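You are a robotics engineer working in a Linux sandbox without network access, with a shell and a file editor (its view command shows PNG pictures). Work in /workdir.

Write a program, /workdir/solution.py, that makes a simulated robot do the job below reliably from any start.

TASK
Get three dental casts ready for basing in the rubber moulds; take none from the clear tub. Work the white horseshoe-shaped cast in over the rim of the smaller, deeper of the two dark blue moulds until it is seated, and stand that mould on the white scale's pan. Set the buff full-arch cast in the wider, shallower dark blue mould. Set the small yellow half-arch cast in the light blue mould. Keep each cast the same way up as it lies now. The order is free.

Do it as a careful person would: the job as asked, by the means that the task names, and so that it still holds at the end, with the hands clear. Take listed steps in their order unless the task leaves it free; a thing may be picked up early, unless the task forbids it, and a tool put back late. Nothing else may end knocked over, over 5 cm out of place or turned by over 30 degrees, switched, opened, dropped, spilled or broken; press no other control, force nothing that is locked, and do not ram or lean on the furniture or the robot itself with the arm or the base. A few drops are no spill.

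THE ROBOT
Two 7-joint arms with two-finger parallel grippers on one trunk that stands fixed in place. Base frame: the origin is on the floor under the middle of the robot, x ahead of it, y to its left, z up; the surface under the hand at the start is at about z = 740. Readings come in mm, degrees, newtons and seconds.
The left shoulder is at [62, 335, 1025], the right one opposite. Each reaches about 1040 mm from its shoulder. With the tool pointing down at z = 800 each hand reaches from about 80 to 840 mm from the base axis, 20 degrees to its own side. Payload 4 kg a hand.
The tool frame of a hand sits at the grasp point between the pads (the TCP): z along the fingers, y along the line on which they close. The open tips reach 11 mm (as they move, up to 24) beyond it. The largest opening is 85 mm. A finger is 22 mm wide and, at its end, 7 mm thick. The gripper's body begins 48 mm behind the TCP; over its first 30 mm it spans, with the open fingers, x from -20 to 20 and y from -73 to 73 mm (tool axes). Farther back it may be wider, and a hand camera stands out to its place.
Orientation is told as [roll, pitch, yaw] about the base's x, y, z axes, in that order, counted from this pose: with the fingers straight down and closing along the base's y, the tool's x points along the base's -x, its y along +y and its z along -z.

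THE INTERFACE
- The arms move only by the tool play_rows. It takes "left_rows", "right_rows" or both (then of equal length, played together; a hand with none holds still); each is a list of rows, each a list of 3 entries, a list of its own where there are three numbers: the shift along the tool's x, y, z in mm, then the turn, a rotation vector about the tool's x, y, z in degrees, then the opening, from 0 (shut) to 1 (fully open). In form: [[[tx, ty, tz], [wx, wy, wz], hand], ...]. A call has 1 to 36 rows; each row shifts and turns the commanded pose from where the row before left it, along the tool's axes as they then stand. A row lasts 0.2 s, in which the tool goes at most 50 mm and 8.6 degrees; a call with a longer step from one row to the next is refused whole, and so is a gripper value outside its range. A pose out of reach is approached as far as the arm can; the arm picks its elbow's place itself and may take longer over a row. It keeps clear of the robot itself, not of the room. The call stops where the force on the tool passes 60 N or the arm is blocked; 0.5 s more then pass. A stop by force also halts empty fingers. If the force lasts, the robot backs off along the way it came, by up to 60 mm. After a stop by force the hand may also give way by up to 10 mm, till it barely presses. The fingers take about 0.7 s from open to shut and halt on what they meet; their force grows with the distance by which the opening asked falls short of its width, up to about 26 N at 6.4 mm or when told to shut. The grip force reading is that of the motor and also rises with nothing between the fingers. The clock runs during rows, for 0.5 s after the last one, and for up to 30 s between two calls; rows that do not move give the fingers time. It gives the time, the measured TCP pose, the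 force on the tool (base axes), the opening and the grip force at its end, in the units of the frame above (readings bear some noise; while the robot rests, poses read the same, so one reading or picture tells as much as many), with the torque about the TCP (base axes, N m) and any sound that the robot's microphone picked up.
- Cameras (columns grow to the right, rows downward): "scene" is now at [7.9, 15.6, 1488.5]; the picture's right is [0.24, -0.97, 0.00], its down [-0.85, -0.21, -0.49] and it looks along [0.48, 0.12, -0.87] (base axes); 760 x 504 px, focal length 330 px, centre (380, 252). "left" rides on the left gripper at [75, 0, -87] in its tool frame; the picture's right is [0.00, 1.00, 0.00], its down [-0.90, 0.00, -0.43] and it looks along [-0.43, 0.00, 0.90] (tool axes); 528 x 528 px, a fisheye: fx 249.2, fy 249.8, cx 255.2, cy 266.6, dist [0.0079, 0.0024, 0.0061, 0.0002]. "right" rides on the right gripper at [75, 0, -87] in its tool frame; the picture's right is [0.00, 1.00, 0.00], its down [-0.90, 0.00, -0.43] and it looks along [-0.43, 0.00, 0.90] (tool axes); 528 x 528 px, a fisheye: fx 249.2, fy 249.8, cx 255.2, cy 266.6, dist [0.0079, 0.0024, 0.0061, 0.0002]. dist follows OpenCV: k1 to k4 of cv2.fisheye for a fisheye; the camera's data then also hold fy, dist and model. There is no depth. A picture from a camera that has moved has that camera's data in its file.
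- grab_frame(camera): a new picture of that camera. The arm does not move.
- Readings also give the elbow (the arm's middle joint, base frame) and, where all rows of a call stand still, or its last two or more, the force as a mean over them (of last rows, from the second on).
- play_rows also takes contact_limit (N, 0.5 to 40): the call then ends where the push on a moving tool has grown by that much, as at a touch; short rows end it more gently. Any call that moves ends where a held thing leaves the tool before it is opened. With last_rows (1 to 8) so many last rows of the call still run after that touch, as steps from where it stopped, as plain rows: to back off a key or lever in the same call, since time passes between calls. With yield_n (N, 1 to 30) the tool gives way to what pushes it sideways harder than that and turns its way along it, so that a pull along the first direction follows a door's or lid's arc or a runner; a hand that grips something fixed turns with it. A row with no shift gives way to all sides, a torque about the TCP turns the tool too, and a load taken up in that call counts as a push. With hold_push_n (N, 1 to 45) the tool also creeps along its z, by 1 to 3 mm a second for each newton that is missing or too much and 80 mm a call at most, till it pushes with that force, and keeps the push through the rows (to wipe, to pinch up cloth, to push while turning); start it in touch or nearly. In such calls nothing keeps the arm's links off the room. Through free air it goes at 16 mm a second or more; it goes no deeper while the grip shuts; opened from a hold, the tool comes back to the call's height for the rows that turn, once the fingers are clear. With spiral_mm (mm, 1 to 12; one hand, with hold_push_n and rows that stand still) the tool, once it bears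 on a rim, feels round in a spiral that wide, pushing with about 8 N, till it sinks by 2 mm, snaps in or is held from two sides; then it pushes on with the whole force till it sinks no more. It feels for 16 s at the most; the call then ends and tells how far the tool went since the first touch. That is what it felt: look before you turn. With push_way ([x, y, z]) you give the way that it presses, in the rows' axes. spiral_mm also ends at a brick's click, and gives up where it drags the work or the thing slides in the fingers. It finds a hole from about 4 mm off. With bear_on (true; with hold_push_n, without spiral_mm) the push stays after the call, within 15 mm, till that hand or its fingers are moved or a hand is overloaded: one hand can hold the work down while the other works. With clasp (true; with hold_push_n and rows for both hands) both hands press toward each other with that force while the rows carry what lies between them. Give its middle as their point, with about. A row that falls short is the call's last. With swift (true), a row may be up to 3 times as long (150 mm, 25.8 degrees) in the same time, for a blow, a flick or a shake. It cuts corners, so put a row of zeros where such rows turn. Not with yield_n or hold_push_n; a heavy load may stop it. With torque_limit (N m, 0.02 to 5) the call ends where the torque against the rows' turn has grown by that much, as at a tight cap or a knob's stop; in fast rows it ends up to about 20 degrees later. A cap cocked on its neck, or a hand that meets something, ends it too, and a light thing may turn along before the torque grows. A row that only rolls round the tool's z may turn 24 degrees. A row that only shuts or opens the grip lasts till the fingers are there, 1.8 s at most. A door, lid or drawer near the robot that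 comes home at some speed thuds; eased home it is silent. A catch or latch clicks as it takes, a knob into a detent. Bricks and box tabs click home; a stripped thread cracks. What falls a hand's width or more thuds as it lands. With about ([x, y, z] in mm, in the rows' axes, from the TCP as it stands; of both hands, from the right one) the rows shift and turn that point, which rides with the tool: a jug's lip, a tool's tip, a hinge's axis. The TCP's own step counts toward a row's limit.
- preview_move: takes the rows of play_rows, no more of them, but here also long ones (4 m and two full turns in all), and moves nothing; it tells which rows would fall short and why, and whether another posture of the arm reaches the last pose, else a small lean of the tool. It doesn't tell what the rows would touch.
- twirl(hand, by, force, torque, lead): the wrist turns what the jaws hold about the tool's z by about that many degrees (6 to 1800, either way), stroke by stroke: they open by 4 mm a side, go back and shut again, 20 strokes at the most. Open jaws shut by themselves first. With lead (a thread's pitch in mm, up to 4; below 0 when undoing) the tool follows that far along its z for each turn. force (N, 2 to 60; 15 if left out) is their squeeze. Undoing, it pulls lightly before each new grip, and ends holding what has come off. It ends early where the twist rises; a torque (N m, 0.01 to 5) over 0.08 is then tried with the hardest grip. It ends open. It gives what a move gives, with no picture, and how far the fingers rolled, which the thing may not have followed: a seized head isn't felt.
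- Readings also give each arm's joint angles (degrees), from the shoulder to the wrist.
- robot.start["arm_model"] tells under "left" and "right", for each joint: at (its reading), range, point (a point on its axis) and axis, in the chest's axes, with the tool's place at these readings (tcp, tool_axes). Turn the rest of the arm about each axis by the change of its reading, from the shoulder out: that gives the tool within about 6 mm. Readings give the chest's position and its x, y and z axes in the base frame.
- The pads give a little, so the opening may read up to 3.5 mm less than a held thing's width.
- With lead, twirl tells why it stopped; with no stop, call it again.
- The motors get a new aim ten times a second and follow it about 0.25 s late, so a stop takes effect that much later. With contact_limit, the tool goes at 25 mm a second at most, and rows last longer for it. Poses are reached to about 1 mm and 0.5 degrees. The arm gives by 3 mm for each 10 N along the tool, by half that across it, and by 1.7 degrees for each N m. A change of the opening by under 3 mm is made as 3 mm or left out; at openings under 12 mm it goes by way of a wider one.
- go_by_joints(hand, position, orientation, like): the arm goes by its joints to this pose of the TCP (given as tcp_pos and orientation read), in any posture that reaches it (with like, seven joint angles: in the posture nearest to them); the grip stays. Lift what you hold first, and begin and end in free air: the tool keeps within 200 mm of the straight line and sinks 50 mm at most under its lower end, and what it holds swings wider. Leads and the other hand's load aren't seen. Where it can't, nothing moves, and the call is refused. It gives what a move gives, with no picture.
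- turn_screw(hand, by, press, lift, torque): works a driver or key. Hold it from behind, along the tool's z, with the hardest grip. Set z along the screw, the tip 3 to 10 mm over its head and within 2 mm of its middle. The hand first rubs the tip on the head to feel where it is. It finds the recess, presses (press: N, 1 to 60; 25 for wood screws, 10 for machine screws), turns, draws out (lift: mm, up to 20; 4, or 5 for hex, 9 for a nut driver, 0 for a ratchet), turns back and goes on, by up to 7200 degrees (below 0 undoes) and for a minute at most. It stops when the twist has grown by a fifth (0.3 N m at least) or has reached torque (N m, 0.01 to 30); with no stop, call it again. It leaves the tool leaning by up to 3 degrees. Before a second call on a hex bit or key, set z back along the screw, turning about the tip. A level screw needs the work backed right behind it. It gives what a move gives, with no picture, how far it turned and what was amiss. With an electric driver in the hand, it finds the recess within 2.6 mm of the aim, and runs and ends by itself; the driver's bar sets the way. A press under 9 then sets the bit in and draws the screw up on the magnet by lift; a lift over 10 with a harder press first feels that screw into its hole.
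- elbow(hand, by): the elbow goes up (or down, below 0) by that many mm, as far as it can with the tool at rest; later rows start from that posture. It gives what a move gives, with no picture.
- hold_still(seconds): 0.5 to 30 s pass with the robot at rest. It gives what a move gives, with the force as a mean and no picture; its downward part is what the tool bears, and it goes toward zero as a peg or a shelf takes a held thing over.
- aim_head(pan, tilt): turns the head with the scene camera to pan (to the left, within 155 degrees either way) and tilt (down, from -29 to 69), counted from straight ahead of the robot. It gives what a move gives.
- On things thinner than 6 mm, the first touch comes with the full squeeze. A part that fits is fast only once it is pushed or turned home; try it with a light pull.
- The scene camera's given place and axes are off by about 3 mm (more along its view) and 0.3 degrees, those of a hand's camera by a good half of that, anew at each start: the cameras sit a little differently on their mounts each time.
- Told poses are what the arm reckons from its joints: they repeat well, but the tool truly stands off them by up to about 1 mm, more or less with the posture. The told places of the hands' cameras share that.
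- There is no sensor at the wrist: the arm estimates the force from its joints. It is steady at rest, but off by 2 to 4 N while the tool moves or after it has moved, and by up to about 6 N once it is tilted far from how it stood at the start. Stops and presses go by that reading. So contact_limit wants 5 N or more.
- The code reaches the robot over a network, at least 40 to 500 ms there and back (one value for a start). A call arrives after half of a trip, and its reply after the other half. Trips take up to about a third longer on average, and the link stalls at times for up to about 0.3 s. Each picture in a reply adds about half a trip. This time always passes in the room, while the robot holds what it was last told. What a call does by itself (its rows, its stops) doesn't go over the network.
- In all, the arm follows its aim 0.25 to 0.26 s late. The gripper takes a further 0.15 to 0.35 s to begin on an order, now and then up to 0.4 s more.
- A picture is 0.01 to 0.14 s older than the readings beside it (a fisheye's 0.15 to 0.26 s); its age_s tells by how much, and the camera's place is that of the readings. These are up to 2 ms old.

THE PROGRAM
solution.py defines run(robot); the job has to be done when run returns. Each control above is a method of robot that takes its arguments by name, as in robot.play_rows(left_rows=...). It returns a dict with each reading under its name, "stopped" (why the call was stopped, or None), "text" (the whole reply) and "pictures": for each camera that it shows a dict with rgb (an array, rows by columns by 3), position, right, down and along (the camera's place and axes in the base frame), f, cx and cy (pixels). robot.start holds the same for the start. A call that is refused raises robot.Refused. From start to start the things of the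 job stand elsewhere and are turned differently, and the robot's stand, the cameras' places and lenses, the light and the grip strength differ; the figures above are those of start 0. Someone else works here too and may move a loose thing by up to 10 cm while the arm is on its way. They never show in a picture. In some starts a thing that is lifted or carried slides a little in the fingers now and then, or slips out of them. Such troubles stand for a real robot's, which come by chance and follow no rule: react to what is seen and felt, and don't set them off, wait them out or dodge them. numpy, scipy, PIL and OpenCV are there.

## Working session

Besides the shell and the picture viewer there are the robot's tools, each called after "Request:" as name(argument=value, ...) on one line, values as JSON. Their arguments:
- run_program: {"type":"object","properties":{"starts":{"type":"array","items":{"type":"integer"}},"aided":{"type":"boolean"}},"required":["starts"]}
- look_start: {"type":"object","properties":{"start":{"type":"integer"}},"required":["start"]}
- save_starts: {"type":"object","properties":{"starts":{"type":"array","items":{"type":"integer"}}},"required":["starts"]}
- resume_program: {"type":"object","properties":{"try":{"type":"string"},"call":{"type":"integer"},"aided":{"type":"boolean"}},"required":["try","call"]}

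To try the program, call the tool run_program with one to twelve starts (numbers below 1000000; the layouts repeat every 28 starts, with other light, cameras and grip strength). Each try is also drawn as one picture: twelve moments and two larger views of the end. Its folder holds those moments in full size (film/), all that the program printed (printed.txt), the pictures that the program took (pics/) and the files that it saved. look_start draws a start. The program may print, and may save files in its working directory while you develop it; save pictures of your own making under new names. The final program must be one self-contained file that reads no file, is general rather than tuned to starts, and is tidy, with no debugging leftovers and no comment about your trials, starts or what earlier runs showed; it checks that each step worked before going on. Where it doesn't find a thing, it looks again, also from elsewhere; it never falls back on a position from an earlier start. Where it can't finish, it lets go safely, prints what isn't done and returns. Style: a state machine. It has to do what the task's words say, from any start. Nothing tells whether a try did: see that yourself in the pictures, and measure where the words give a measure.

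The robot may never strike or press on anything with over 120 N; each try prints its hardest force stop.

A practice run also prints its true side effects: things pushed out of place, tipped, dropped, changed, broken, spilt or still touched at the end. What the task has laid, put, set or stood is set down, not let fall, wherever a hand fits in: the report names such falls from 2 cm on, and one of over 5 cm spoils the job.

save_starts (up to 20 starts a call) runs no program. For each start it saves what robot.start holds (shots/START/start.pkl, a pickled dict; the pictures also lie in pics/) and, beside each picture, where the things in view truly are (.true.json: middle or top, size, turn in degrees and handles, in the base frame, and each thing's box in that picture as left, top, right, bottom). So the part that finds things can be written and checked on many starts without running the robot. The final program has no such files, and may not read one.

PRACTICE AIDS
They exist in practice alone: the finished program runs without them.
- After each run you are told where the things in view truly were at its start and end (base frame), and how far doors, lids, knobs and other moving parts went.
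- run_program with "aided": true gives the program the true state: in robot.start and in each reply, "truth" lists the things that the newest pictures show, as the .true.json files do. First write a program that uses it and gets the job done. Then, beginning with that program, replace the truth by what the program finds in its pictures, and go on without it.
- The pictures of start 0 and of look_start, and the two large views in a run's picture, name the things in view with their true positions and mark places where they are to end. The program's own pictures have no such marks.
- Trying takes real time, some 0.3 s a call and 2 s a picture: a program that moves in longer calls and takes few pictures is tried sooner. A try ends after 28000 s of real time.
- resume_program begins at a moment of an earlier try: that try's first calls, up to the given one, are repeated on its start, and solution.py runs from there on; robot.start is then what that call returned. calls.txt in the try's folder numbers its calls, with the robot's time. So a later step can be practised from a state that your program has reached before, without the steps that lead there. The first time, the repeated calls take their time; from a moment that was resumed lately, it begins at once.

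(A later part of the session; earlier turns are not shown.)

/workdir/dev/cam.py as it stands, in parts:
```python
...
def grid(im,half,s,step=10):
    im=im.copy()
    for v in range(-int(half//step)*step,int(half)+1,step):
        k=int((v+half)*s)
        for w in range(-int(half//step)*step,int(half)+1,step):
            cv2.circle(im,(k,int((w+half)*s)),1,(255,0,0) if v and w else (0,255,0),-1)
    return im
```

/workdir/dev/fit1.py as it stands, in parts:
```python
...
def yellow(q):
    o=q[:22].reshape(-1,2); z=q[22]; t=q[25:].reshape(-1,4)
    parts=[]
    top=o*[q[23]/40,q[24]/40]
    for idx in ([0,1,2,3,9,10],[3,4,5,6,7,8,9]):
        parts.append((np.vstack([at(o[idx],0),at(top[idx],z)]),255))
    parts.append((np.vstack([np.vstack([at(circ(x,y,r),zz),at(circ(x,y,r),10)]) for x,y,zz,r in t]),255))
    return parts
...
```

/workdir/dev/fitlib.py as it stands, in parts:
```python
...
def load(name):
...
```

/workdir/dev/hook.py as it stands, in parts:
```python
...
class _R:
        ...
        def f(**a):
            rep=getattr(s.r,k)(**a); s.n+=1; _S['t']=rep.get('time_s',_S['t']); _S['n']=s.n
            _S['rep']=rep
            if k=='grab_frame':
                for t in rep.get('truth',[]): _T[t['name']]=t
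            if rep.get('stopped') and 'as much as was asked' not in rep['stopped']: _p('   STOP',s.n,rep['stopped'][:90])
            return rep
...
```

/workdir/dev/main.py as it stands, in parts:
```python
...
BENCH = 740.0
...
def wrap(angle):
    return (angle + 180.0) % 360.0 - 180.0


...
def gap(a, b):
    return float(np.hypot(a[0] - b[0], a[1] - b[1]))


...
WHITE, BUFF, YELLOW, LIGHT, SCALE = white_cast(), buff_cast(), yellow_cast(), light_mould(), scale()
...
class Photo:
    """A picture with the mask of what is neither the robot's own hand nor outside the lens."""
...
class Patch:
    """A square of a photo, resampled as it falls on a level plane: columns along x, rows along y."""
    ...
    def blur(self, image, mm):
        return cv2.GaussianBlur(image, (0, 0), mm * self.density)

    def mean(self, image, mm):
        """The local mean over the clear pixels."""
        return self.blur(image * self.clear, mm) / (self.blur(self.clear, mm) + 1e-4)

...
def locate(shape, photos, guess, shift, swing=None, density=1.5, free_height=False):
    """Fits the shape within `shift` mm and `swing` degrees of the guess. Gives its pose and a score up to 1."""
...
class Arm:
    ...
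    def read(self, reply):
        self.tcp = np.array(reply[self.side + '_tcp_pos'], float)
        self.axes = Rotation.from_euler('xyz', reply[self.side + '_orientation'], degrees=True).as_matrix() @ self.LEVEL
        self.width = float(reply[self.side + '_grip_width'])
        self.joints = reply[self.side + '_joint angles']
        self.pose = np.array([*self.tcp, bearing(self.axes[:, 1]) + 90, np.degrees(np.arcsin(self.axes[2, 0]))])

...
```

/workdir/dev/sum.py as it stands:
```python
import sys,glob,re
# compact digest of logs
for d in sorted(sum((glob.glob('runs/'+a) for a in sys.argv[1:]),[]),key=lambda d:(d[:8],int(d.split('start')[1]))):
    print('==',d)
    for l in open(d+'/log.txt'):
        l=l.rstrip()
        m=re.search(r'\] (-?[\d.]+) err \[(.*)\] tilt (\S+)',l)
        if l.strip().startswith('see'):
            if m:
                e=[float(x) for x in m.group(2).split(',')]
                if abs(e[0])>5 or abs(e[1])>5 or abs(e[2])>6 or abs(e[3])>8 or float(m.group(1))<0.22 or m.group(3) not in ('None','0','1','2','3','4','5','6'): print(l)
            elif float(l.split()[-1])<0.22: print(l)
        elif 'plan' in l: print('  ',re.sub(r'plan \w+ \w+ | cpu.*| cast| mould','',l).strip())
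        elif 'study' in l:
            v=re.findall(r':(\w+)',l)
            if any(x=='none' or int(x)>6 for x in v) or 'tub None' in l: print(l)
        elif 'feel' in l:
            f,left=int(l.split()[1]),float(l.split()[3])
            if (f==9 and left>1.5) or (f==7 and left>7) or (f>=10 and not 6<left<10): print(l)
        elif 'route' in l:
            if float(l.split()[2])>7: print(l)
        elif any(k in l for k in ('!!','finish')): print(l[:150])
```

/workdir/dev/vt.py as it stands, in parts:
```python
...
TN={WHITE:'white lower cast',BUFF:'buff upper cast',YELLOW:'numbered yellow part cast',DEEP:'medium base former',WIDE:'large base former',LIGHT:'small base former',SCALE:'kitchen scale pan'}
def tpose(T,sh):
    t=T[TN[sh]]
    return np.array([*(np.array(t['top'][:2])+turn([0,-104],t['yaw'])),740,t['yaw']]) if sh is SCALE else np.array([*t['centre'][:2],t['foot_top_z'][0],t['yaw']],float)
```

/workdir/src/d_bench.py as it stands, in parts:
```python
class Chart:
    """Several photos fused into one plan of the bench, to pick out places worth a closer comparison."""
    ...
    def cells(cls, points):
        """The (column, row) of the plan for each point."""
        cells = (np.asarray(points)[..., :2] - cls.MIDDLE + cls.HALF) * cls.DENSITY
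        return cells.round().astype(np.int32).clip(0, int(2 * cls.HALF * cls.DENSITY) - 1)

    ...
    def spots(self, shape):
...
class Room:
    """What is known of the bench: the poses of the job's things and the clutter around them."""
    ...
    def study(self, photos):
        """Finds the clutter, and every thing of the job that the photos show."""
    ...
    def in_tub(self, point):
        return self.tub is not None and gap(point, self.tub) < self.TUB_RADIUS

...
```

```bash
cd /workdir && python3 dev/sum.py '020*' | grep -v "feel 7 left 1[5-9]" | cut -c1-150 | sed 's/the commanded.*//' | awk '/== runs\/020_start4$/{s=1;print;next} /==/{s=0} !s'; grep -n "" runs/020_start4/log.txt | sed -n '58,110p' | cut -c1-150
```

```text
== runs/020_start4
== runs/020_start5
   yellow: left tilt 0 dir 0/2 cost 1.4 -> light blue [394.0, -72.0, 744.0, 71.0]
   buff: left tilt 30 dir 130/12 cost 4.1 -> wide [792.0, -85.0, 744.0, -79.0]
   white: left tilt 0 dir 0/14 cost 1.4 -> deep [460.0, 237.0, 743.0, -10.0]
    see 61 white cast HAND [474.5, 316.4, 784.6, -11.2] 0.19 err [1.5, -0.6, 0.6, -2.2] tilt 0
   deep: right tilt 0 dir 90/10 cost 0.5 -> scale [608.0, -199.0, 758.0, 90.0]
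finish 109 t 219
== runs/020_start6
   yellow: left tilt 0 dir 0/2 cost 1.3 -> light blue [396.0, -204.0, 744.0, 84.0]
  !! Setback('the left arm was stopped: stopped in row 4 (left hand): the held thing left the tool; 
   yellow: right tilt 0 dir 0/2 cost 5.1 -> light blue [395.0, -205.0, 744.0, 84.0]
   buff: left tilt 10 dir 130/12 cost 1.4 -> wide [594.0, -60.0, 744.0, -177.0]
   white: left tilt 0 dir 0/14 cost 2.4 -> deep [405.0, 259.0, 743.0, -177.0]
    see 87 white cast HAND [344.9, 344.1, 783.4, -174.5] 0.24 err [0.9, -5.9, 3.4, 1.5] tilt 2
    see 87 deep mould  [400.7, 256.8, 740.0, -177.0] 0.74 err [-0.3, -5.2, 0.0, 0.0] tilt 0
    see 89 white cast HAND [401.3, 252.0, 777.8, -179.5] 0.33 err [1.3, -7.0, 1.8, -2.5] tilt 2
   deep: right tilt 0 dir 90/10 cost 0.8 -> scale [608.0, -252.0, 758.0, 90.0]
    feel 7 left 8.07 F [-3.1, 1.2, 2.9] w 74.1 touch
finish 135 t 256
== runs/020_start10
   yellow: left tilt 0 dir 0/2 cost 6.3 -> light blue [458.0, 73.0, 744.0, -36.0]
   buff: left tilt 35 dir -14/14 cost 5.0 -> wide [868.0, -26.0, 744.0, -99.0]
   white: left tilt 0 dir 0/14 cost 1.4 -> deep [470.0, 211.0, 743.0, -0.0]
    see 61 white cast HAND [524.7, 120.1, 786.1, 1.4] 0.2 err [0.7, 0.1, 0.1, 1.4] tilt 0
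   deep: right tilt 0 dir 90/10 cost 0.5 -> scale [610.0, -149.0, 758.0, 90.0]
finish 109 t 216
== runs/020_start17
   yellow: left tilt 0 dir 0/2 cost 4.4 -> light blue [598.0, -36.0, 744.0, 98.0]
   buff: left tilt 25 dir -14/14 cost 3.7 -> wide [802.0, -64.0, 744.0, -111.0]
   white: left tilt 0 dir 0/14 cost 1.4 -> deep [638.0, 132.0, 743.0, 174.0]
    see 61 white cast HAND [647.8, 239.4, 784.9, 173.9] 0.2 err [-1.2, -2.6, 0.9, -0.1] tilt 0
   deep: right tilt 18 dir 90/10 cost 1.8 -> scale [606.0, -200.0, 758.0, 105.0]
    feel 7 left 13.81 F [0.0, -1.0, 2.1] w 74.4 touch
finish 109 t 219
== runs/020_start19
   yellow: left tilt 0 dir 0/2 cost 1.3 -> light blue [385.0, -82.0, 744.0, -4.0]
    see 27 yellow cast HAND [394.9, 6.8, 785.3, -4.4] 0.56 err [0.9, 1.8, 6.3, 0.6] tilt 8
    see 29 yellow cast HAND [386.9, -82.6, 785.4, -3.4] 0.58 err [0.9, 1.4, 7.4, -0.4] tilt 8
   buff: left tilt 0 dir 60/2 cost 9.6 -> None [620.0, 20.0, 740.0, -180.0]
  !! Setback('the left arm was stopped: stopped in row 5 (left hand): the held thing left the tool; 
   buff: left tilt 18 dir 42/2 cost 9.4 -> None [620.0, 20.0, 740.0, -120.0]
  !! Setback('the left arm was stopped: stopped in row 5 (left hand): the held thing left the tool; 
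   buff: left tilt 35 dir 130/12 cost 11.8 -> wide [803.0, -121.0, 744.0, 128.0]
   white: left tilt 0 dir 0/14 cost 5.0 -> deep [511.0, 313.0, 743.0, 173.0]
    see 111 white cast HAND [505.8, 233.4, 783.8, 171.9] 0.15 err [6.8, 0.4, 0.8, -1.1] tilt 1
   deep: left tilt 10 dir 90/10 cost 8.2 -> scale [607.0, -199.0, 758.0, 135.0]
    see 137 scale  [517.5, -202.8, 740.0, -105.3] 0.16 err [13.5, -2.8, 0.0, -15.3] tilt None
finish 158 t 347
== runs/020_start23
   yellow: left tilt 0 dir 0/2 cost 2.9 -> light blue [458.0, -78.0, 744.0, 155.0]
   buff: right tilt 35 dir -14/14 cost 8.7 -> wide [822.0, -170.0, 744.0, -34.0]
  !! Setback('the right arm was stopped: stopped in row 6 (right hand): the held thing left the tool; 
   white: left tilt 0 dir 0/14 cost 1.4 -> deep [550.0, 122.0, 743.0, 40.0]
   deep: right tilt 0 dir 90/10 cost 0.5 -> scale [608.0, -252.0, 758.0, 90.0]
    feel 7 left 8.67 F [-0.9, -0.3, 0.2] w 74.1 touch
finish 124 t 240
== runs/020_start24
   yellow: left tilt 0 dir 0/2 cost 1.3 -> light blue [444.0, -145.0, 744.0, 76.0]
    see 27 yellow cast HAND [362.1, -118.0, 791.2, 76.4] 0.52 err [1.1, 0.0, 7.2, 2.4] tilt 7
    see 29 yellow cast HAND [442.9, -144.7, 784.2, 75.4] 0.57 err [-0.1, 0.3, 7.2, 1.4] tilt 7
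   buff: left tilt 18 dir 150/11 cost 2.1 -> wide [567.0, -31.0, 744.0, 171.0]
   deep: left tilt 10 dir 90/10 cost 8.7 -> None [540.0, 120.0, 740.0, -150.0]
    see 58 deep mould  [745.4, 128.6, 740.0, 162.7] 0.41 err [2.4, -4.4, 0.0, -31.3] tilt 0
    see 61 deep mould HAND [544.9, 115.7, 784.9, -179.5] 0.4 err [3.9, -3.3, -0.1, -29.5] tilt 1
    feel 7 left 12.09 F [1.7, 0.6, 0.7] w 63.1 touch
   white: right tilt 0 dir 0/14 cost 1.9 -> deep [542.0, 118.0, 743.0, -149.0]
  !! Setback('the right arm was stopped: stopped in row 5 (right hand): the held thing left the tool; 
   white: left tilt 0 dir 0/14 cost 4.4 -> deep [543.0, 120.0, 743.0, -149.0]
    see 102 white cast HAND [502.9, 201.2, 786.6, -153.2] 0.12 err [14.9, -11.8, 6.6, -4.2] tilt 3
   deep: right tilt 0 dir 90/10 cost 0.5 -> scale [658.0, -199.0, 758.0, 90.0]
finish 150 t 275
== runs/020_start26
   yellow: left tilt 0 dir 0/2 cost 1.3 -> light blue [487.0, -52.0, 744.0, -53.0]
   buff: left tilt 25 dir 150/11 cost 12.0 -> None [620.0, 20.0, 740.0, 0.0]
  !! Setback('the left arm was stopped: stopped in row 12 (left hand): the held thing left the tool; 
   buff: right tilt 35 dir 42/2 cost 7.3 -> wide [875.0, -111.0, 744.0, 87.0]
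   white: left tilt 0 dir 0/14 cost 1.4 -> deep [477.0, 163.0, 743.0, -79.0]
    see 88 white cast HAND [375.6, 141.2, 784.0, -72.6] 0.29 err [5.6, -0.8, 1.0, 6.4] tilt 1
  !! Setback('the white cast is not in the hand')
   deep: right tilt 0 dir 90/10 cost 0.5 -> scale [657.0, -246.0, 758.0, 91.0]
    feel 7 left 13.17 F [-0.4, 1.3, 1.5] w 74.4 touch
finish 152 t 344
58:    plan deep mould deep mould: right tilt 35 dir 90/10 cost 6.4 -> scale [880.0, -201.0, 758.0, -21.0] cpu 0.0
59:approach 76 t 160
60:    see 79 deep mould  [612.0, -201.2, 740.0, 56.3] 0.32 err [3.0, -2.2, -18.0, -34.7] tilt 0
61:    see 79 deep mould  [604.0, -194.7, 740.0, 90.9] 0.31 err [-5.0, 4.3, -18.0, -0.1] tilt 0
62:grasp 79 t 165 w 83.2 j [-26, 59, -40, 83, -2, 48, 95]
63:    feel 9 left 7.27 F [1.0, -2.1, 0.6] w 83.2 touch
64:refind 83 t 173
65:    see 84 deep mould  [603.3, -195.3, 740.0, 90.7] 0.34 err [-4.7, 3.7, -18.0, -0.3] tilt 0
66:    see 84 deep mould  [603.2, -195.2, 740.0, 90.9] 0.34 err [-4.8, 3.8, -18.0, -0.1] tilt 0
67:    plan deep mould deep mould: right tilt 35 dir 90/10 cost 10.4 -> scale [880.0, -201.0, 758.0, -21.0] cpu 0.4
68:approach 84 t 173
69:    see 87 deep mould  [603.0, -195.4, 740.0, 90.3] 0.34 err [-5.0, 3.6, -18.0, -0.7] tilt 0
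70:    see 87 deep mould  [603.0, -195.3, 740.0, 90.5] 0.34 err [-5.0, 3.7, -18.0, -0.5] tilt 0
71:grasp 87 t 178 w 83.2 j [-26, 59, -40, 83, -2, 47, 94]
72:    feel 9 left 7.37 F [0.8, -1.7, 0.4] w 83.2 touch
73:refind 91 t 185
74:    see 92 deep mould  [609.1, -201.5, 740.0, 55.5] 0.34 err [2.1, -2.5, -18.0, -35.5] tilt 0
75:    see 92 deep mould  [601.6, -194.9, 740.0, 91.3] 0.33 err [-5.4, 4.1, -18.0, 0.3] tilt 0
76:    plan deep mould deep mould: right tilt 35 dir 90/10 cost 14.4 -> scale [880.0, -201.0, 758.0, -21.0] cpu 0.4
77:approach 92 t 185
78:    see 95 deep mould  [601.6, -195.3, 740.0, 91.1] 0.33 err [-5.4, 3.7, -18.0, 0.1] tilt 0
79:    see 95 deep mould  [601.7, -195.3, 740.0, 90.9] 0.33 err [-5.3, 3.7, -18.0, -0.1] tilt 0
80:grasp 95 t 190 w 83.2 j [-26, 59, -40, 84, -2, 47, 94]
81:    feel 9 left 29.77 F [0.0, -1.7, -0.4] w 83.2 touch
82:refind 99 t 197
83:    see 100 deep mould  [601.7, -197.4, 740.0, 93.7] 0.36 err [-5.3, 3.6, -18.0, -0.3] tilt 0
84:    see 100 deep mould  [601.6, -197.3, 740.0, 93.5] 0.36 err [-5.4, 3.7, -18.0, -0.5] tilt 0
85:    plan deep mould deep mould: right tilt 30 dir 90/10 cost 17.1 -> scale [880.0, -201.0, 758.0, 9.0] cpu 0.4
86:approach 100 t 197
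87:    see 103 deep mould  [601.6, -198.1, 740.0, 93.7] 0.34 err [-5.4, 2.9, -18.0, -0.3] tilt 0
88:    see 103 deep mould  [601.7, -198.1, 740.0, 93.5] 0.35 err [-5.3, 2.9, -18.0, -0.5] tilt 0
89:grasp 103 t 202 w 83.2 j [-22, 57, -38, 82, 1, 49, 92]
90:    feel 9 left 6.58 F [1.2, -2.8, 0.6] w 83.2 touch
91:refind 107 t 210
92:    see 108 deep mould  [600.3, -198.2, 740.0, 93.7] 0.34 err [-5.7, 2.8, -18.0, 0.7] tilt 0
93:    see 108 deep mould  [600.3, -198.4, 740.0, 93.1] 0.34 err [-5.7, 2.6, -18.0, 0.1] tilt 0
94:    plan deep mould deep mould: right tilt 40 dir 90/10 cost 19.1 -> scale [880.0, -201.0, 758.0, -21.0] cpu 0.4
95:approach 108 t 210
96:    see 111 deep mould  [609.0, -201.9, 740.0, 59.3] 0.37 err [3.0, -0.9, -18.0, -33.7] tilt 0
97:    see 111 deep mould  [600.6, -195.8, 740.0, 93.5] 0.32 err [-5.4, 5.2, -18.0, 0.5] tilt 0
98:grasp 111 t 214 w 83.2 j [-30, 63, -44, 82, -2, 49, 99]
99:    feel 9 left 7.59 F [-0.1, -1.2, -0.1] w 83.2 touch
100:refind 115 t 222
101:    see 116 deep mould  [599.4, -196.6, 740.0, 93.0] 0.38 err [-5.6, 5.4, -18.0, -0.0] tilt 0
102:    plan deep mould deep mould: right tilt 35 dir 90/10 cost 22.4 -> scale [880.0, -201.0, 758.0, -21.0] cpu 0.4
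103:approach 116 t 222
104:    see 119 deep mould  [599.9, -197.8, 740.0, 93.0] 0.34 err [-5.1, 4.2, -18.0, -0.0] tilt 0
105:    see 119 deep mould  [599.9, -197.6, 740.0, 93.1] 0.34 err [-5.1, 4.4, -18.0, 0.1] tilt 0
106:grasp 119 t 226 w 83.2 j [-26, 59, -41, 83, 0, 48, 95]
107:    feel 9 left 7.17 F [-0.4, -1.7, 0.7] w 83.2 touch
108:refind 123 t 234
109:    see 124 deep mould  [606.6, -204.5, 740.0, 57.0] 0.33 err [2.6, -2.5, -18.0, -36.0] tilt 0
110:    see 124 deep mould  [598.8, -198.0, 740.0, 92.8] 0.32 err [-5.2, 4.0, -18.0, -0.2] tilt 0
```

```bash
cd /workdir && grep -n "" runs/020_start4/log.txt | sed -n '1,3p;44,58p' | cut -c1-150; grep -n "study" runs/020_start4/log.txt; grep -n -A8 "see 137" runs/020_start19/log.txt | cut -c1-150; grep -h "see.*scale" runs/0{19,20}*/log.txt | cut -c1-120; cat dev/fits.py dev/vt.py
```

```text
1:survey 2 t 16
2:    study whit:4 buff:2 yell:none deep:4 wide:3 ligh:5 scal:5 tub [668.0, 466.0]
3:    plan buff cast buff cast: left tilt 10 dir -14/14 cost 1.1 -> wide mould [579.0, -31.0, 744.0, -157.0] cpu 0.0
44:    feel 9 left -0.32 F [-0.2, 0.5, 2.1] w 85.1 
45:    shut 74.9 29.1
46:    see 68 deep mould  [632.8, 124.2, 740.0, 67.3] 0.55 err [-0.2, 3.2, 0.0, 3.3] tilt 0
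47:carry 69 t 148 w 74.9 j [33, 66, -11, 41, 6, 65, 24]
48:    see 71 deep mould HAND [607.9, -198.1, 781.3, 85.1] 0.68 err [-1.1, 0.9, -3.7, -0.9] tilt 0
49:    see 71 scale  [504.1, -199.3, 740.0, -89.7] 0.3 err [0.1, 0.7, 0.0, 0.3] tilt None
50:    see 71 scale  [504.1, -199.1, 740.0, -89.8] 0.3 err [0.1, 0.9, 0.0, 0.2] tilt None
51:lower 71 t 152
52:    feel 7 left 18.39 F [-2.0, -1.6, -0.7] w 74.9 touch
53:verify 75 t 160 w 83.2 j [-4, 48, -23, 80, 9, 53, 73]
54:    see 76 scale  [521.7, -213.5, 740.0, -23.3] 0.19 err [17.7, -13.5, 0.0, 66.7] tilt None
55:    see 76 scale  [776.8, -217.6, 740.0, -81.0] 0.29 err [272.8, -17.6, 0.0, 9.0] tilt None
56:    see 76 deep mould  [897.0, -204.7, 758.0, -89.6] 0.0 err [288.0, -5.7, 0.0, 179.4] tilt 0
57:    see 76 deep mould  [604.2, -199.9, 740.0, 90.9] 0.34 err [-4.8, -0.9, -18.0, -0.1] tilt 0
58:    plan deep mould deep mould: right tilt 35 dir 90/10 cost 6.4 -> scale [880.0, -201.0, 758.0, -21.0] cpu 0.0
2:    study whit:4 buff:2 yell:none deep:4 wide:3 ligh:5 scal:5 tub [668.0, 466.0]
157:    study whit:1 buff:1 yell:3 deep:2 wide:0 ligh:4 scal:3 tub [666.0, 470.0]
176:    study whit:5 buff:2 yell:2 deep:5 wide:2 ligh:5 scal:5 tub [670.0, 466.0]
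89:    see 137 deep mould HAND [609.6, -198.9, 785.2, 134.3] 0.67 err [-1.4, 0.1, 1.2, -0.7] tilt 0
90:    see 137 scale  [517.5, -202.8, 740.0, -105.3] 0.16 err [13.5, -2.8, 0.0, -15.3] tilt None
91-lower 137 t 307
92-    feel 7 left 18.19 F [0.2, 0.5, 1.6] w 74.4 touch
93-verify 141 t 315 w 83.2 j [41, 71, -17, 26, 17, 75, -2]
94-    see 142 scale  [501.6, -200.9, 740.0, -88.2] 0.43 err [-2.4, -0.9, 0.0, 1.8] tilt None
95-    see 142 deep mould  [607.6, -198.9, 758.0, 134.6] 0.76 err [-0.4, 0.1, 0.0, 0.6] tilt 0
96-survey 142 t 315
97-    study whit:2 buff:2 yell:4 deep:2 wide:2 ligh:1 scal:1 tub [666.0, 470.0]
98-finish 158 t 347
    see 88 scale  [455.2, -198.2, 740.0, -90.1] 0.5 err [1.2, 1.8, 0.0, -0.1] tilt None
    see 93 scale  [454.8, -198.1, 740.0, -90.4] 0.37 err [0.8, 1.9, 0.0, -0.4] tilt None
    see 88 scale  [454.4, -202.3, 740.0, -90.0] 0.51 err [0.4, -2.3, 0.0, -0.0] tilt None
    see 93 scale  [454.5, -202.5, 740.0, -90.0] 0.49 err [0.5, -2.5, 0.0, -0.0] tilt None
    see 103 scale  [457.5, -146.5, 740.0, -90.4] 0.31 err [3.5, 3.5, 0.0, -0.4] tilt None
    see 103 scale  [457.6, -146.3, 740.0, -90.2] 0.31 err [3.6, 3.7, 0.0, -0.2] tilt None
    see 108 scale  [457.3, -147.5, 740.0, -90.4] 0.34 err [3.3, 2.5, 0.0, -0.4] tilt None
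    see 108 scale  [457.2, -147.5, 740.0, -90.2] 0.35 err [3.2, 2.5, 0.0, -0.2] tilt None
    see 206 scale  [552.8, -148.9, 740.0, -88.2] 0.54 err [-1.2, 1.1, 0.0, 1.8] tilt None
    see 211 scale  [553.2, -149.1, 740.0, -88.9] 0.58 err [-0.8, 0.9, 0.0, 1.1] tilt None
    see 88 scale  [500.7, -148.4, 740.0, -90.1] 0.57 err [-3.3, 1.6, 0.0, -0.1] tilt None
    see 93 scale  [501.0, -148.4, 740.0, -90.4] 0.34 err [-3.0, 1.6, 0.0, -0.4] tilt None
    see 93 scale  [501.0, -148.4, 740.0, -90.6] 0.34 err [-3.0, 1.6, 0.0, -0.6] tilt None
    see 88 scale  [506.4, -199.1, 740.0, -88.9] 0.58 err [2.4, 0.9, 0.0, 1.1] tilt None
    see 93 scale  [506.2, -199.2, 740.0, -88.9] 0.62 err [2.2, 0.8, 0.0, 1.1] tilt None
    see 137 scale  [517.5, -202.8, 740.0, -105.3] 0.16 err [13.5, -2.8, 0.0, -15.3] tilt None
    see 142 scale  [501.6, -200.9, 740.0, -88.2] 0.43 err [-2.4, -0.9, 0.0, 1.8] tilt None
    see 103 scale  [504.2, -250.8, 740.0, -90.4] 0.46 err [0.2, -0.8, 0.0, -0.4] tilt None
    see 108 scale  [503.9, -251.0, 740.0, -90.4] 0.36 err [-0.1, -1.0, 0.0, -0.4] tilt None
    see 129 scale  [555.8, -198.9, 740.0, -90.8] 0.49 err [1.8, 1.1, 0.0, -0.8] tilt None
    see 134 scale  [555.6, -198.9, 740.0, -90.4] 0.51 err [1.6, 1.1, 0.0, -0.4] tilt None
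    see 131 scale  [556.5, -251.6, 740.0, -90.8] 0.52 err [2.5, -1.6, 0.0, -0.8] tilt None
    see 136 scale  [556.5, -251.9, 740.0, -90.8] 0.53 err [2.5, -1.9, 0.0, -0.8] tilt None
    see 71 scale  [504.1, -199.3, 740.0, -89.7] 0.3 err [0.1, 0.7, 0.0, 0.3] tilt None
    see 71 scale  [504.1, -199.1, 740.0, -89.8] 0.3 err [0.1, 0.9, 0.0, 0.2] tilt None
    see 76 scale  [521.7, -213.5, 740.0, -23.3] 0.19 err [17.7, -13.5, 0.0, 66.7] tilt None
    see 76 scale  [776.8, -217.6, 740.0, -81.0] 0.29 err [272.8, -17.6, 0.0, 9.0] tilt None
    see 88 scale  [500.8, -200.5, 740.0, -90.0] 0.61 err [-3.2, -0.5, 0.0, -0.0] tilt None
    see 93 scale  [501.4, -200.3, 740.0, -90.4] 0.45 err [-2.6, -0.3, 0.0, -0.4] tilt None
    see 114 scale  [502.2, -251.0, 740.0, -90.4] 0.59 err [-1.8, -1.0, 0.0, -0.4] tilt None
    see 119 scale  [502.5, -251.2, 740.0, -90.4] 0.57 err [-1.5, -1.2, 0.0, -0.4] tilt None
import sys,pickle; exec(open('dev/vt.py').read())
# usage: fits.py RUN idxexpr [half]  -> top-down patches of logged fits with outlines
L=[l for l in pickle.load(__import__('gzip').open('runs/%s/log.pkl.gz'%sys.argv[1])) if l[0]=='fit']
SH={s.name:s for s in TN}
idx=eval('np.r_['+sys.argv[2]+']'); half=int(sys.argv[3]) if len(sys.argv)>3 else 65
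ims=[]
for i in idx:
    if i>=len(L): break
    _,n,pic,cl,g,p,s,t,fh=L[i]; sh=SH[n]; ph=Photo(pic); ph.clear=(np.unpackbits(cl)[:ph.clear.size].reshape(ph.clear.shape)*255).astype(np.uint8)
    pa=Patch(ph,p,p[2]+0.6*sh.height,half,155/half); im=(255*(pa.rgb/255)**0.7).astype(np.uint8)[...,::-1].copy()
    im[pa.clear==0]//=2
    pts=pa.pixels(sh.placed(p,at_height(sh.outline,sh.rim or 7)))
    for q in pts: cv2.circle(im,tuple(q.round().astype(int).tolist()),1,(0,0,255),-1)
    im=cv2.resize(im[::-1],(310,310)); cv2.putText(im,'%d %s %.2f%s'%(i,n[:10],s,' H' if fh else ''),(3,14),0,0.5,(0,255,255),1); ims.append(im)
while len(ims)>5 and len(ims)%5: ims.append(ims[0]*0)
cv2.imwrite('view/a.png',np.vstack([np.hstack(ims[i:i+5]) for i in range(0,len(ims),5)])); print(len(L))
import sys,pickle,glob,time,types; sys.path.insert(0,'dev')
exec(''.join(open(f).read() for f in ['src/a_geom.py','src/b_models.py','src/c_vision.py','src/d_bench.py']))
def fakearm(p,w=85):
    z=0.9*p['along']-0.43*p['down']; z/=np.linalg.norm(z); y=np.array(p['right']); x=np.cross(y,z)
    A=np.c_[x,y,z]; return types.SimpleNamespace(tcp=p['position']-A@[75,0,-87],axes=A,width=w)
CAL={'004_start16left':(-1.4,1.3,-1),'004_start12left':(2,.2,-1.8),'004_start12right':(2.9,.8,1.2),'004_start1left':(.3,-.3,.8),'004_start1right':(2.5,1.8,.8)}
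def close(name,cal=True):
    import fitlib; out=[]
    for n,p,pose in fitlib.load(name):
        ph=Photo(p,fakearm(p)); 
        if cal:
            c=CAL[n]; h=-p['down'].copy(); h[2]=0; h/=np.linalg.norm(h); off=c[0]*h+c[1]*np.array([-h[1],h[0],0])+[0,0,c[2]]
            p=dict(p,position=p['position']-off); ph.pic=p; ph.eye=p['position']
        out.append((n,ph,pose))
    return out
def survey(f):
    D=pickle.load(open(f,'rb')); T={}
    for d in D:
        for t in d['truth']: T[t['name']]=t
    P=[Photo(d['pic'],None if d['cam']=='scene' else types.SimpleNamespace(tcp=d['tcp'],axes=d['axes'],width=85)) for d in D]
    return P,T
TN={WHITE:'white lower cast',BUFF:'buff upper cast',YELLOW:'numbered yellow part cast',DEEP:'medium base former',WIDE:'large base former',LIGHT:'small base former',SCALE:'kitchen scale pan'}
def tpose(T,sh):
    t=T[TN[sh]]
    return np.array([*(np.array(t['top'][:2])+turn([0,-104],t['yaw'])),740,t['yaw']]) if sh is SCALE else np.array([*t['centre'][:2],t['foot_top_z'][0],t['yaw']],float)
```

```bash
cd /workdir && cat > dev/t9.py <<'E'
import sys,pickle,gzip,glob; exec(open('dev/vt.py').read())
def ph(pic,cl):
    p=Photo(pic); p.clear=(np.unpackbits(cl)[:p.clear.size].reshape(p.clear.shape)*255).astype(np.uint8); return p
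def surveys(run): return [([ph(*x) for x in l[1]],l[2]) for l in pickle.load(gzip.open(run+'/log.pkl.gz')) if l[0]=='survey']
if __name__=='__main__':
  for run in sys.argv[1:]:
    P,T=surveys(run)[0]; r=Room(); r.study(P); c=Chart(P,BENCH+15,r.strip); out=[]
    for sh in TN:
        t=tpose(T,sh); fits=[locate(sh,P,[*s,740,0],30,density=0.75) for s in c.spots(sh) if not r.in_tub(s)]
        good=[s for p,s in fits if gap(p,t)<15]; bad=[s for p,s in fits if gap(p,t)>=15 and not r.in_tub(p) and not any(gap(p,tpose(T,o))<30 for o in TN)]
        oth=[s for p,s in fits if gap(p,t)>=15 and any(gap(p,tpose(T,o))<30 for o in TN)]
        out.append('%s %.2f/%.2f/%.2f'%(sh.name[:4],max(good,default=-1),max(oth,default=0),max(bad,default=0)))
    t=Chart.cells(tpose(T,YELLOW)); print(run[5:],' '.join(out),'ypeak %.2f'%c.grid.blur(c.yellow.astype(np.float32),14)[t[1],t[0]],flush=True)
E
python3 dev/t9.py runs/020* runs/019_start{0,3,13,15}
```

```text
020_start10 whit 0.36/0.09/0.13 buff 0.39/0.18/0.13 yell 0.49/0.20/0.15 deep 0.45/0.25/0.00 wide 0.43/0.20/0.00 ligh 0.51/0.19/0.00 scal 0.59/0.00/0.17 ypeak 0.70
020_start17 whit 0.24/0.00/0.13 buff 0.47/0.15/0.15 yell 0.42/0.26/0.23 deep 0.49/0.22/0.00 wide 0.43/0.21/0.00 ligh 0.50/0.21/0.00 scal 0.50/0.00/0.22 ypeak 0.67
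020_start19 whit 0.26/0.09/0.12 buff 0.46/0.17/0.12 yell 0.44/0.21/0.20 deep 0.59/0.30/0.00 wide 0.51/0.20/0.00 ligh 0.44/0.20/0.00 scal 0.62/0.11/0.18 ypeak 0.66
020_start23 whit 0.30/0.00/0.12 buff 0.36/0.18/0.14 yell 0.41/0.18/0.24 deep 0.35/0.26/0.00 wide 0.47/0.19/0.00 ligh 0.41/0.21/0.00 scal 0.44/0.09/0.16 ypeak 0.64
020_start24 whit 0.26/0.06/0.12 buff 0.38/0.17/0.09 yell 0.50/0.21/0.14 deep 0.57/0.23/0.00 wide 0.52/0.21/0.00 ligh 0.40/0.21/0.00 scal 0.47/0.00/0.15 ypeak 0.69
020_start26 whit 0.41/0.00/0.13 buff 0.37/0.18/0.13 yell 0.42/0.19/0.13 deep 0.39/0.27/0.00 wide 0.51/0.18/0.00 ligh 0.52/0.20/0.00 scal 0.47/0.00/0.20 ypeak 0.69
020_start4 whit 0.33/0.00/0.16 buff 0.49/0.12/0.13 yell 0.24/0.25/0.21 deep 0.36/0.26/0.00 wide 0.46/0.19/0.00 ligh 0.42/0.25/0.00 scal 0.61/0.00/0.24 ypeak 0.69
020_start5 whit 0.38/0.00/0.16 buff 0.35/0.15/0.15 yell 0.34/0.16/0.21 deep 0.47/0.27/0.11 wide 0.64/0.24/0.00 ligh 0.41/0.23/0.00 scal 0.68/0.00/0.25 ypeak 0.66
020_start6 whit 0.33/0.09/0.11 buff 0.38/0.17/0.13 yell 0.40/0.20/0.23 deep 0.46/0.26/0.00 wide 0.54/0.21/0.00 ligh 0.40/0.25/0.00 scal 0.48/0.00/0.15 ypeak 0.65
019_start0 whit 0.36/0.00/0.15 buff 0.36/0.15/0.16 yell 0.37/0.20/0.19 deep 0.49/0.19/0.06 wide 0.42/0.19/0.00 ligh 0.46/0.20/0.00 scal 0.56/0.15/0.12 ypeak 0.69
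019_start3 whit 0.31/0.08/0.13 buff 0.38/0.16/0.12 yell 0.44/0.19/0.11 deep 0.44/0.23/0.00 wide 0.48/0.21/0.00 ligh 0.55/0.18/0.00 scal 0.46/0.00/0.15 ypeak 0.67
019_start13 whit 0.25/0.00/0.15 buff 0.38/0.14/0.14 yell 0.35/0.19/0.20 deep 0.54/0.18/0.00 wide 0.49/0.22/0.00 ligh 0.63/0.23/0.00 scal 0.48/0.00/0.22 ypeak 0.70
019_start15 whit 0.29/0.00/0.15 buff 0.38/0.17/0.12 yell 0.54/0.18/0.13 deep 0.41/0.15/0.00 wide 0.32/0.21/0.00 ligh 0.33/0.19/0.00 scal 0.39/0.00/0.17 ypeak 0.65
```

```bash
cd /workdir && cat > dev/t10.py <<'E'
exec(open('dev/t9.py').read().split("if __name__")[0])
def best_photos(sh,P,g):
    pats=[(Patch(p,g,g[2]+0.6*sh.height,sh.radius+15,0.25).weight.mean(),i) for i,p in enumerate(P)]
    pats.sort(reverse=True); return [P[i] for w,i in pats[:3] if w>0.4*pats[0][0]]
def fit(sh,P,s):
    p,s0=locate(sh,P,[*s,740,0],30,density=0.75)
    if s0<0.5*sh.least_score: return p,s0,s0,s0
    fs=[locate(sh,[q],p,6,density=1.0) for q in best_photos(sh,P,p)]
    if not fs: return p,0,0,0
    sc=sorted([f[1] for f in fs],reverse=True)
    return max(fs,key=lambda f:f[1])[0],s0,sc[0],np.mean(sc[:2])
R={}
for run in sys.argv[1:]:
    P,T=surveys(run)[0]; r=Room(); r.study(P); c=Chart(P,BENCH+15,r.strip)
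    for sh in TN:
        t=tpose(T,sh); fits=[fit(sh,P,s) for s in c.spots(sh) if not r.in_tub(s)]
        good=[f for f in fits if gap(f[0],t)<15]; bad=[f[1:] for f in fits if gap(f[0],t)>=15 and not r.in_tub(f[0]) and not any(gap(f[0],tpose(T,o))<30 for o in TN)]
        oth=[f[1:] for f in fits if gap(f[0],t)>=15 and any(gap(f[0],tpose(T,o))<30 for o in TN)]
        g=max(good,key=lambda f:f[3])
        R.setdefault(sh.name,[]).append([g[1:],np.max(oth+[(0,0,0)],0),np.max(bad+[(0,0,0)],0),(gap(g[0],t),abs(wrap(g[0][3]-t[3])),0)])
for n,v in R.items():
    v=np.array(v); print(n,'good min',v[:,0].min(0).round(2),'med',np.median(v[:,0],0).round(2),'oth max',v[:,1].max(0).round(2),'bad max',v[:,2].max(0).round(2),'err',v[:,3].max(0).round(1))
E
time python3 dev/t10.py runs/020* runs/019_start{0,3,13,15}
```

```text
white cast good min [0.1  0.37 0.35] med [0.29 0.43 0.41] oth max [0.09 0.15 0.14] bad max [0.16 0.23 0.21] err [5.2 1.1 0. ]
buff cast good min [0.35 0.38 0.38] med [0.38 0.47 0.46] oth max [0.18 0.24 0.22] bad max [0.16 0.15 0.15] err [5.2 2.  0. ]
yellow cast good min [0.24 0.49 0.49] med [0.42 0.53 0.52] oth max [0.26 0.31 0.28] bad max [0.24 0.24 0.24] err [5.1 1.8 0. ]
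deep mould good min [0.16 0.54 0.52] med [0.35 0.62 0.58] oth max [0.3  0.53 0.42] bad max [0.11 0.11 0.11] err [5.9 2.4 0. ]
wide mould good min [0.19 0.56 0.56] med [0.41 0.64 0.63] oth max [0.21 0.38 0.33] bad max [0. 0. 0.] err [6.5 0.8 0. ]
light blue mould good min [0.33 0.55 0.53] med [0.44 0.62 0.6 ] oth max [0.25 0.4  0.33] bad max [0. 0. 0.] err [7.3 1.4 0. ]
scale good min [0.39 0.64 0.59] med [0.48 0.67 0.65] oth max [0.15 0.18 0.18] bad max [0.25 0.42 0.36] err [9.1 0.4 0. ]
real	5m3.700s
user	5m0.373s
sys	0m1.266s
```

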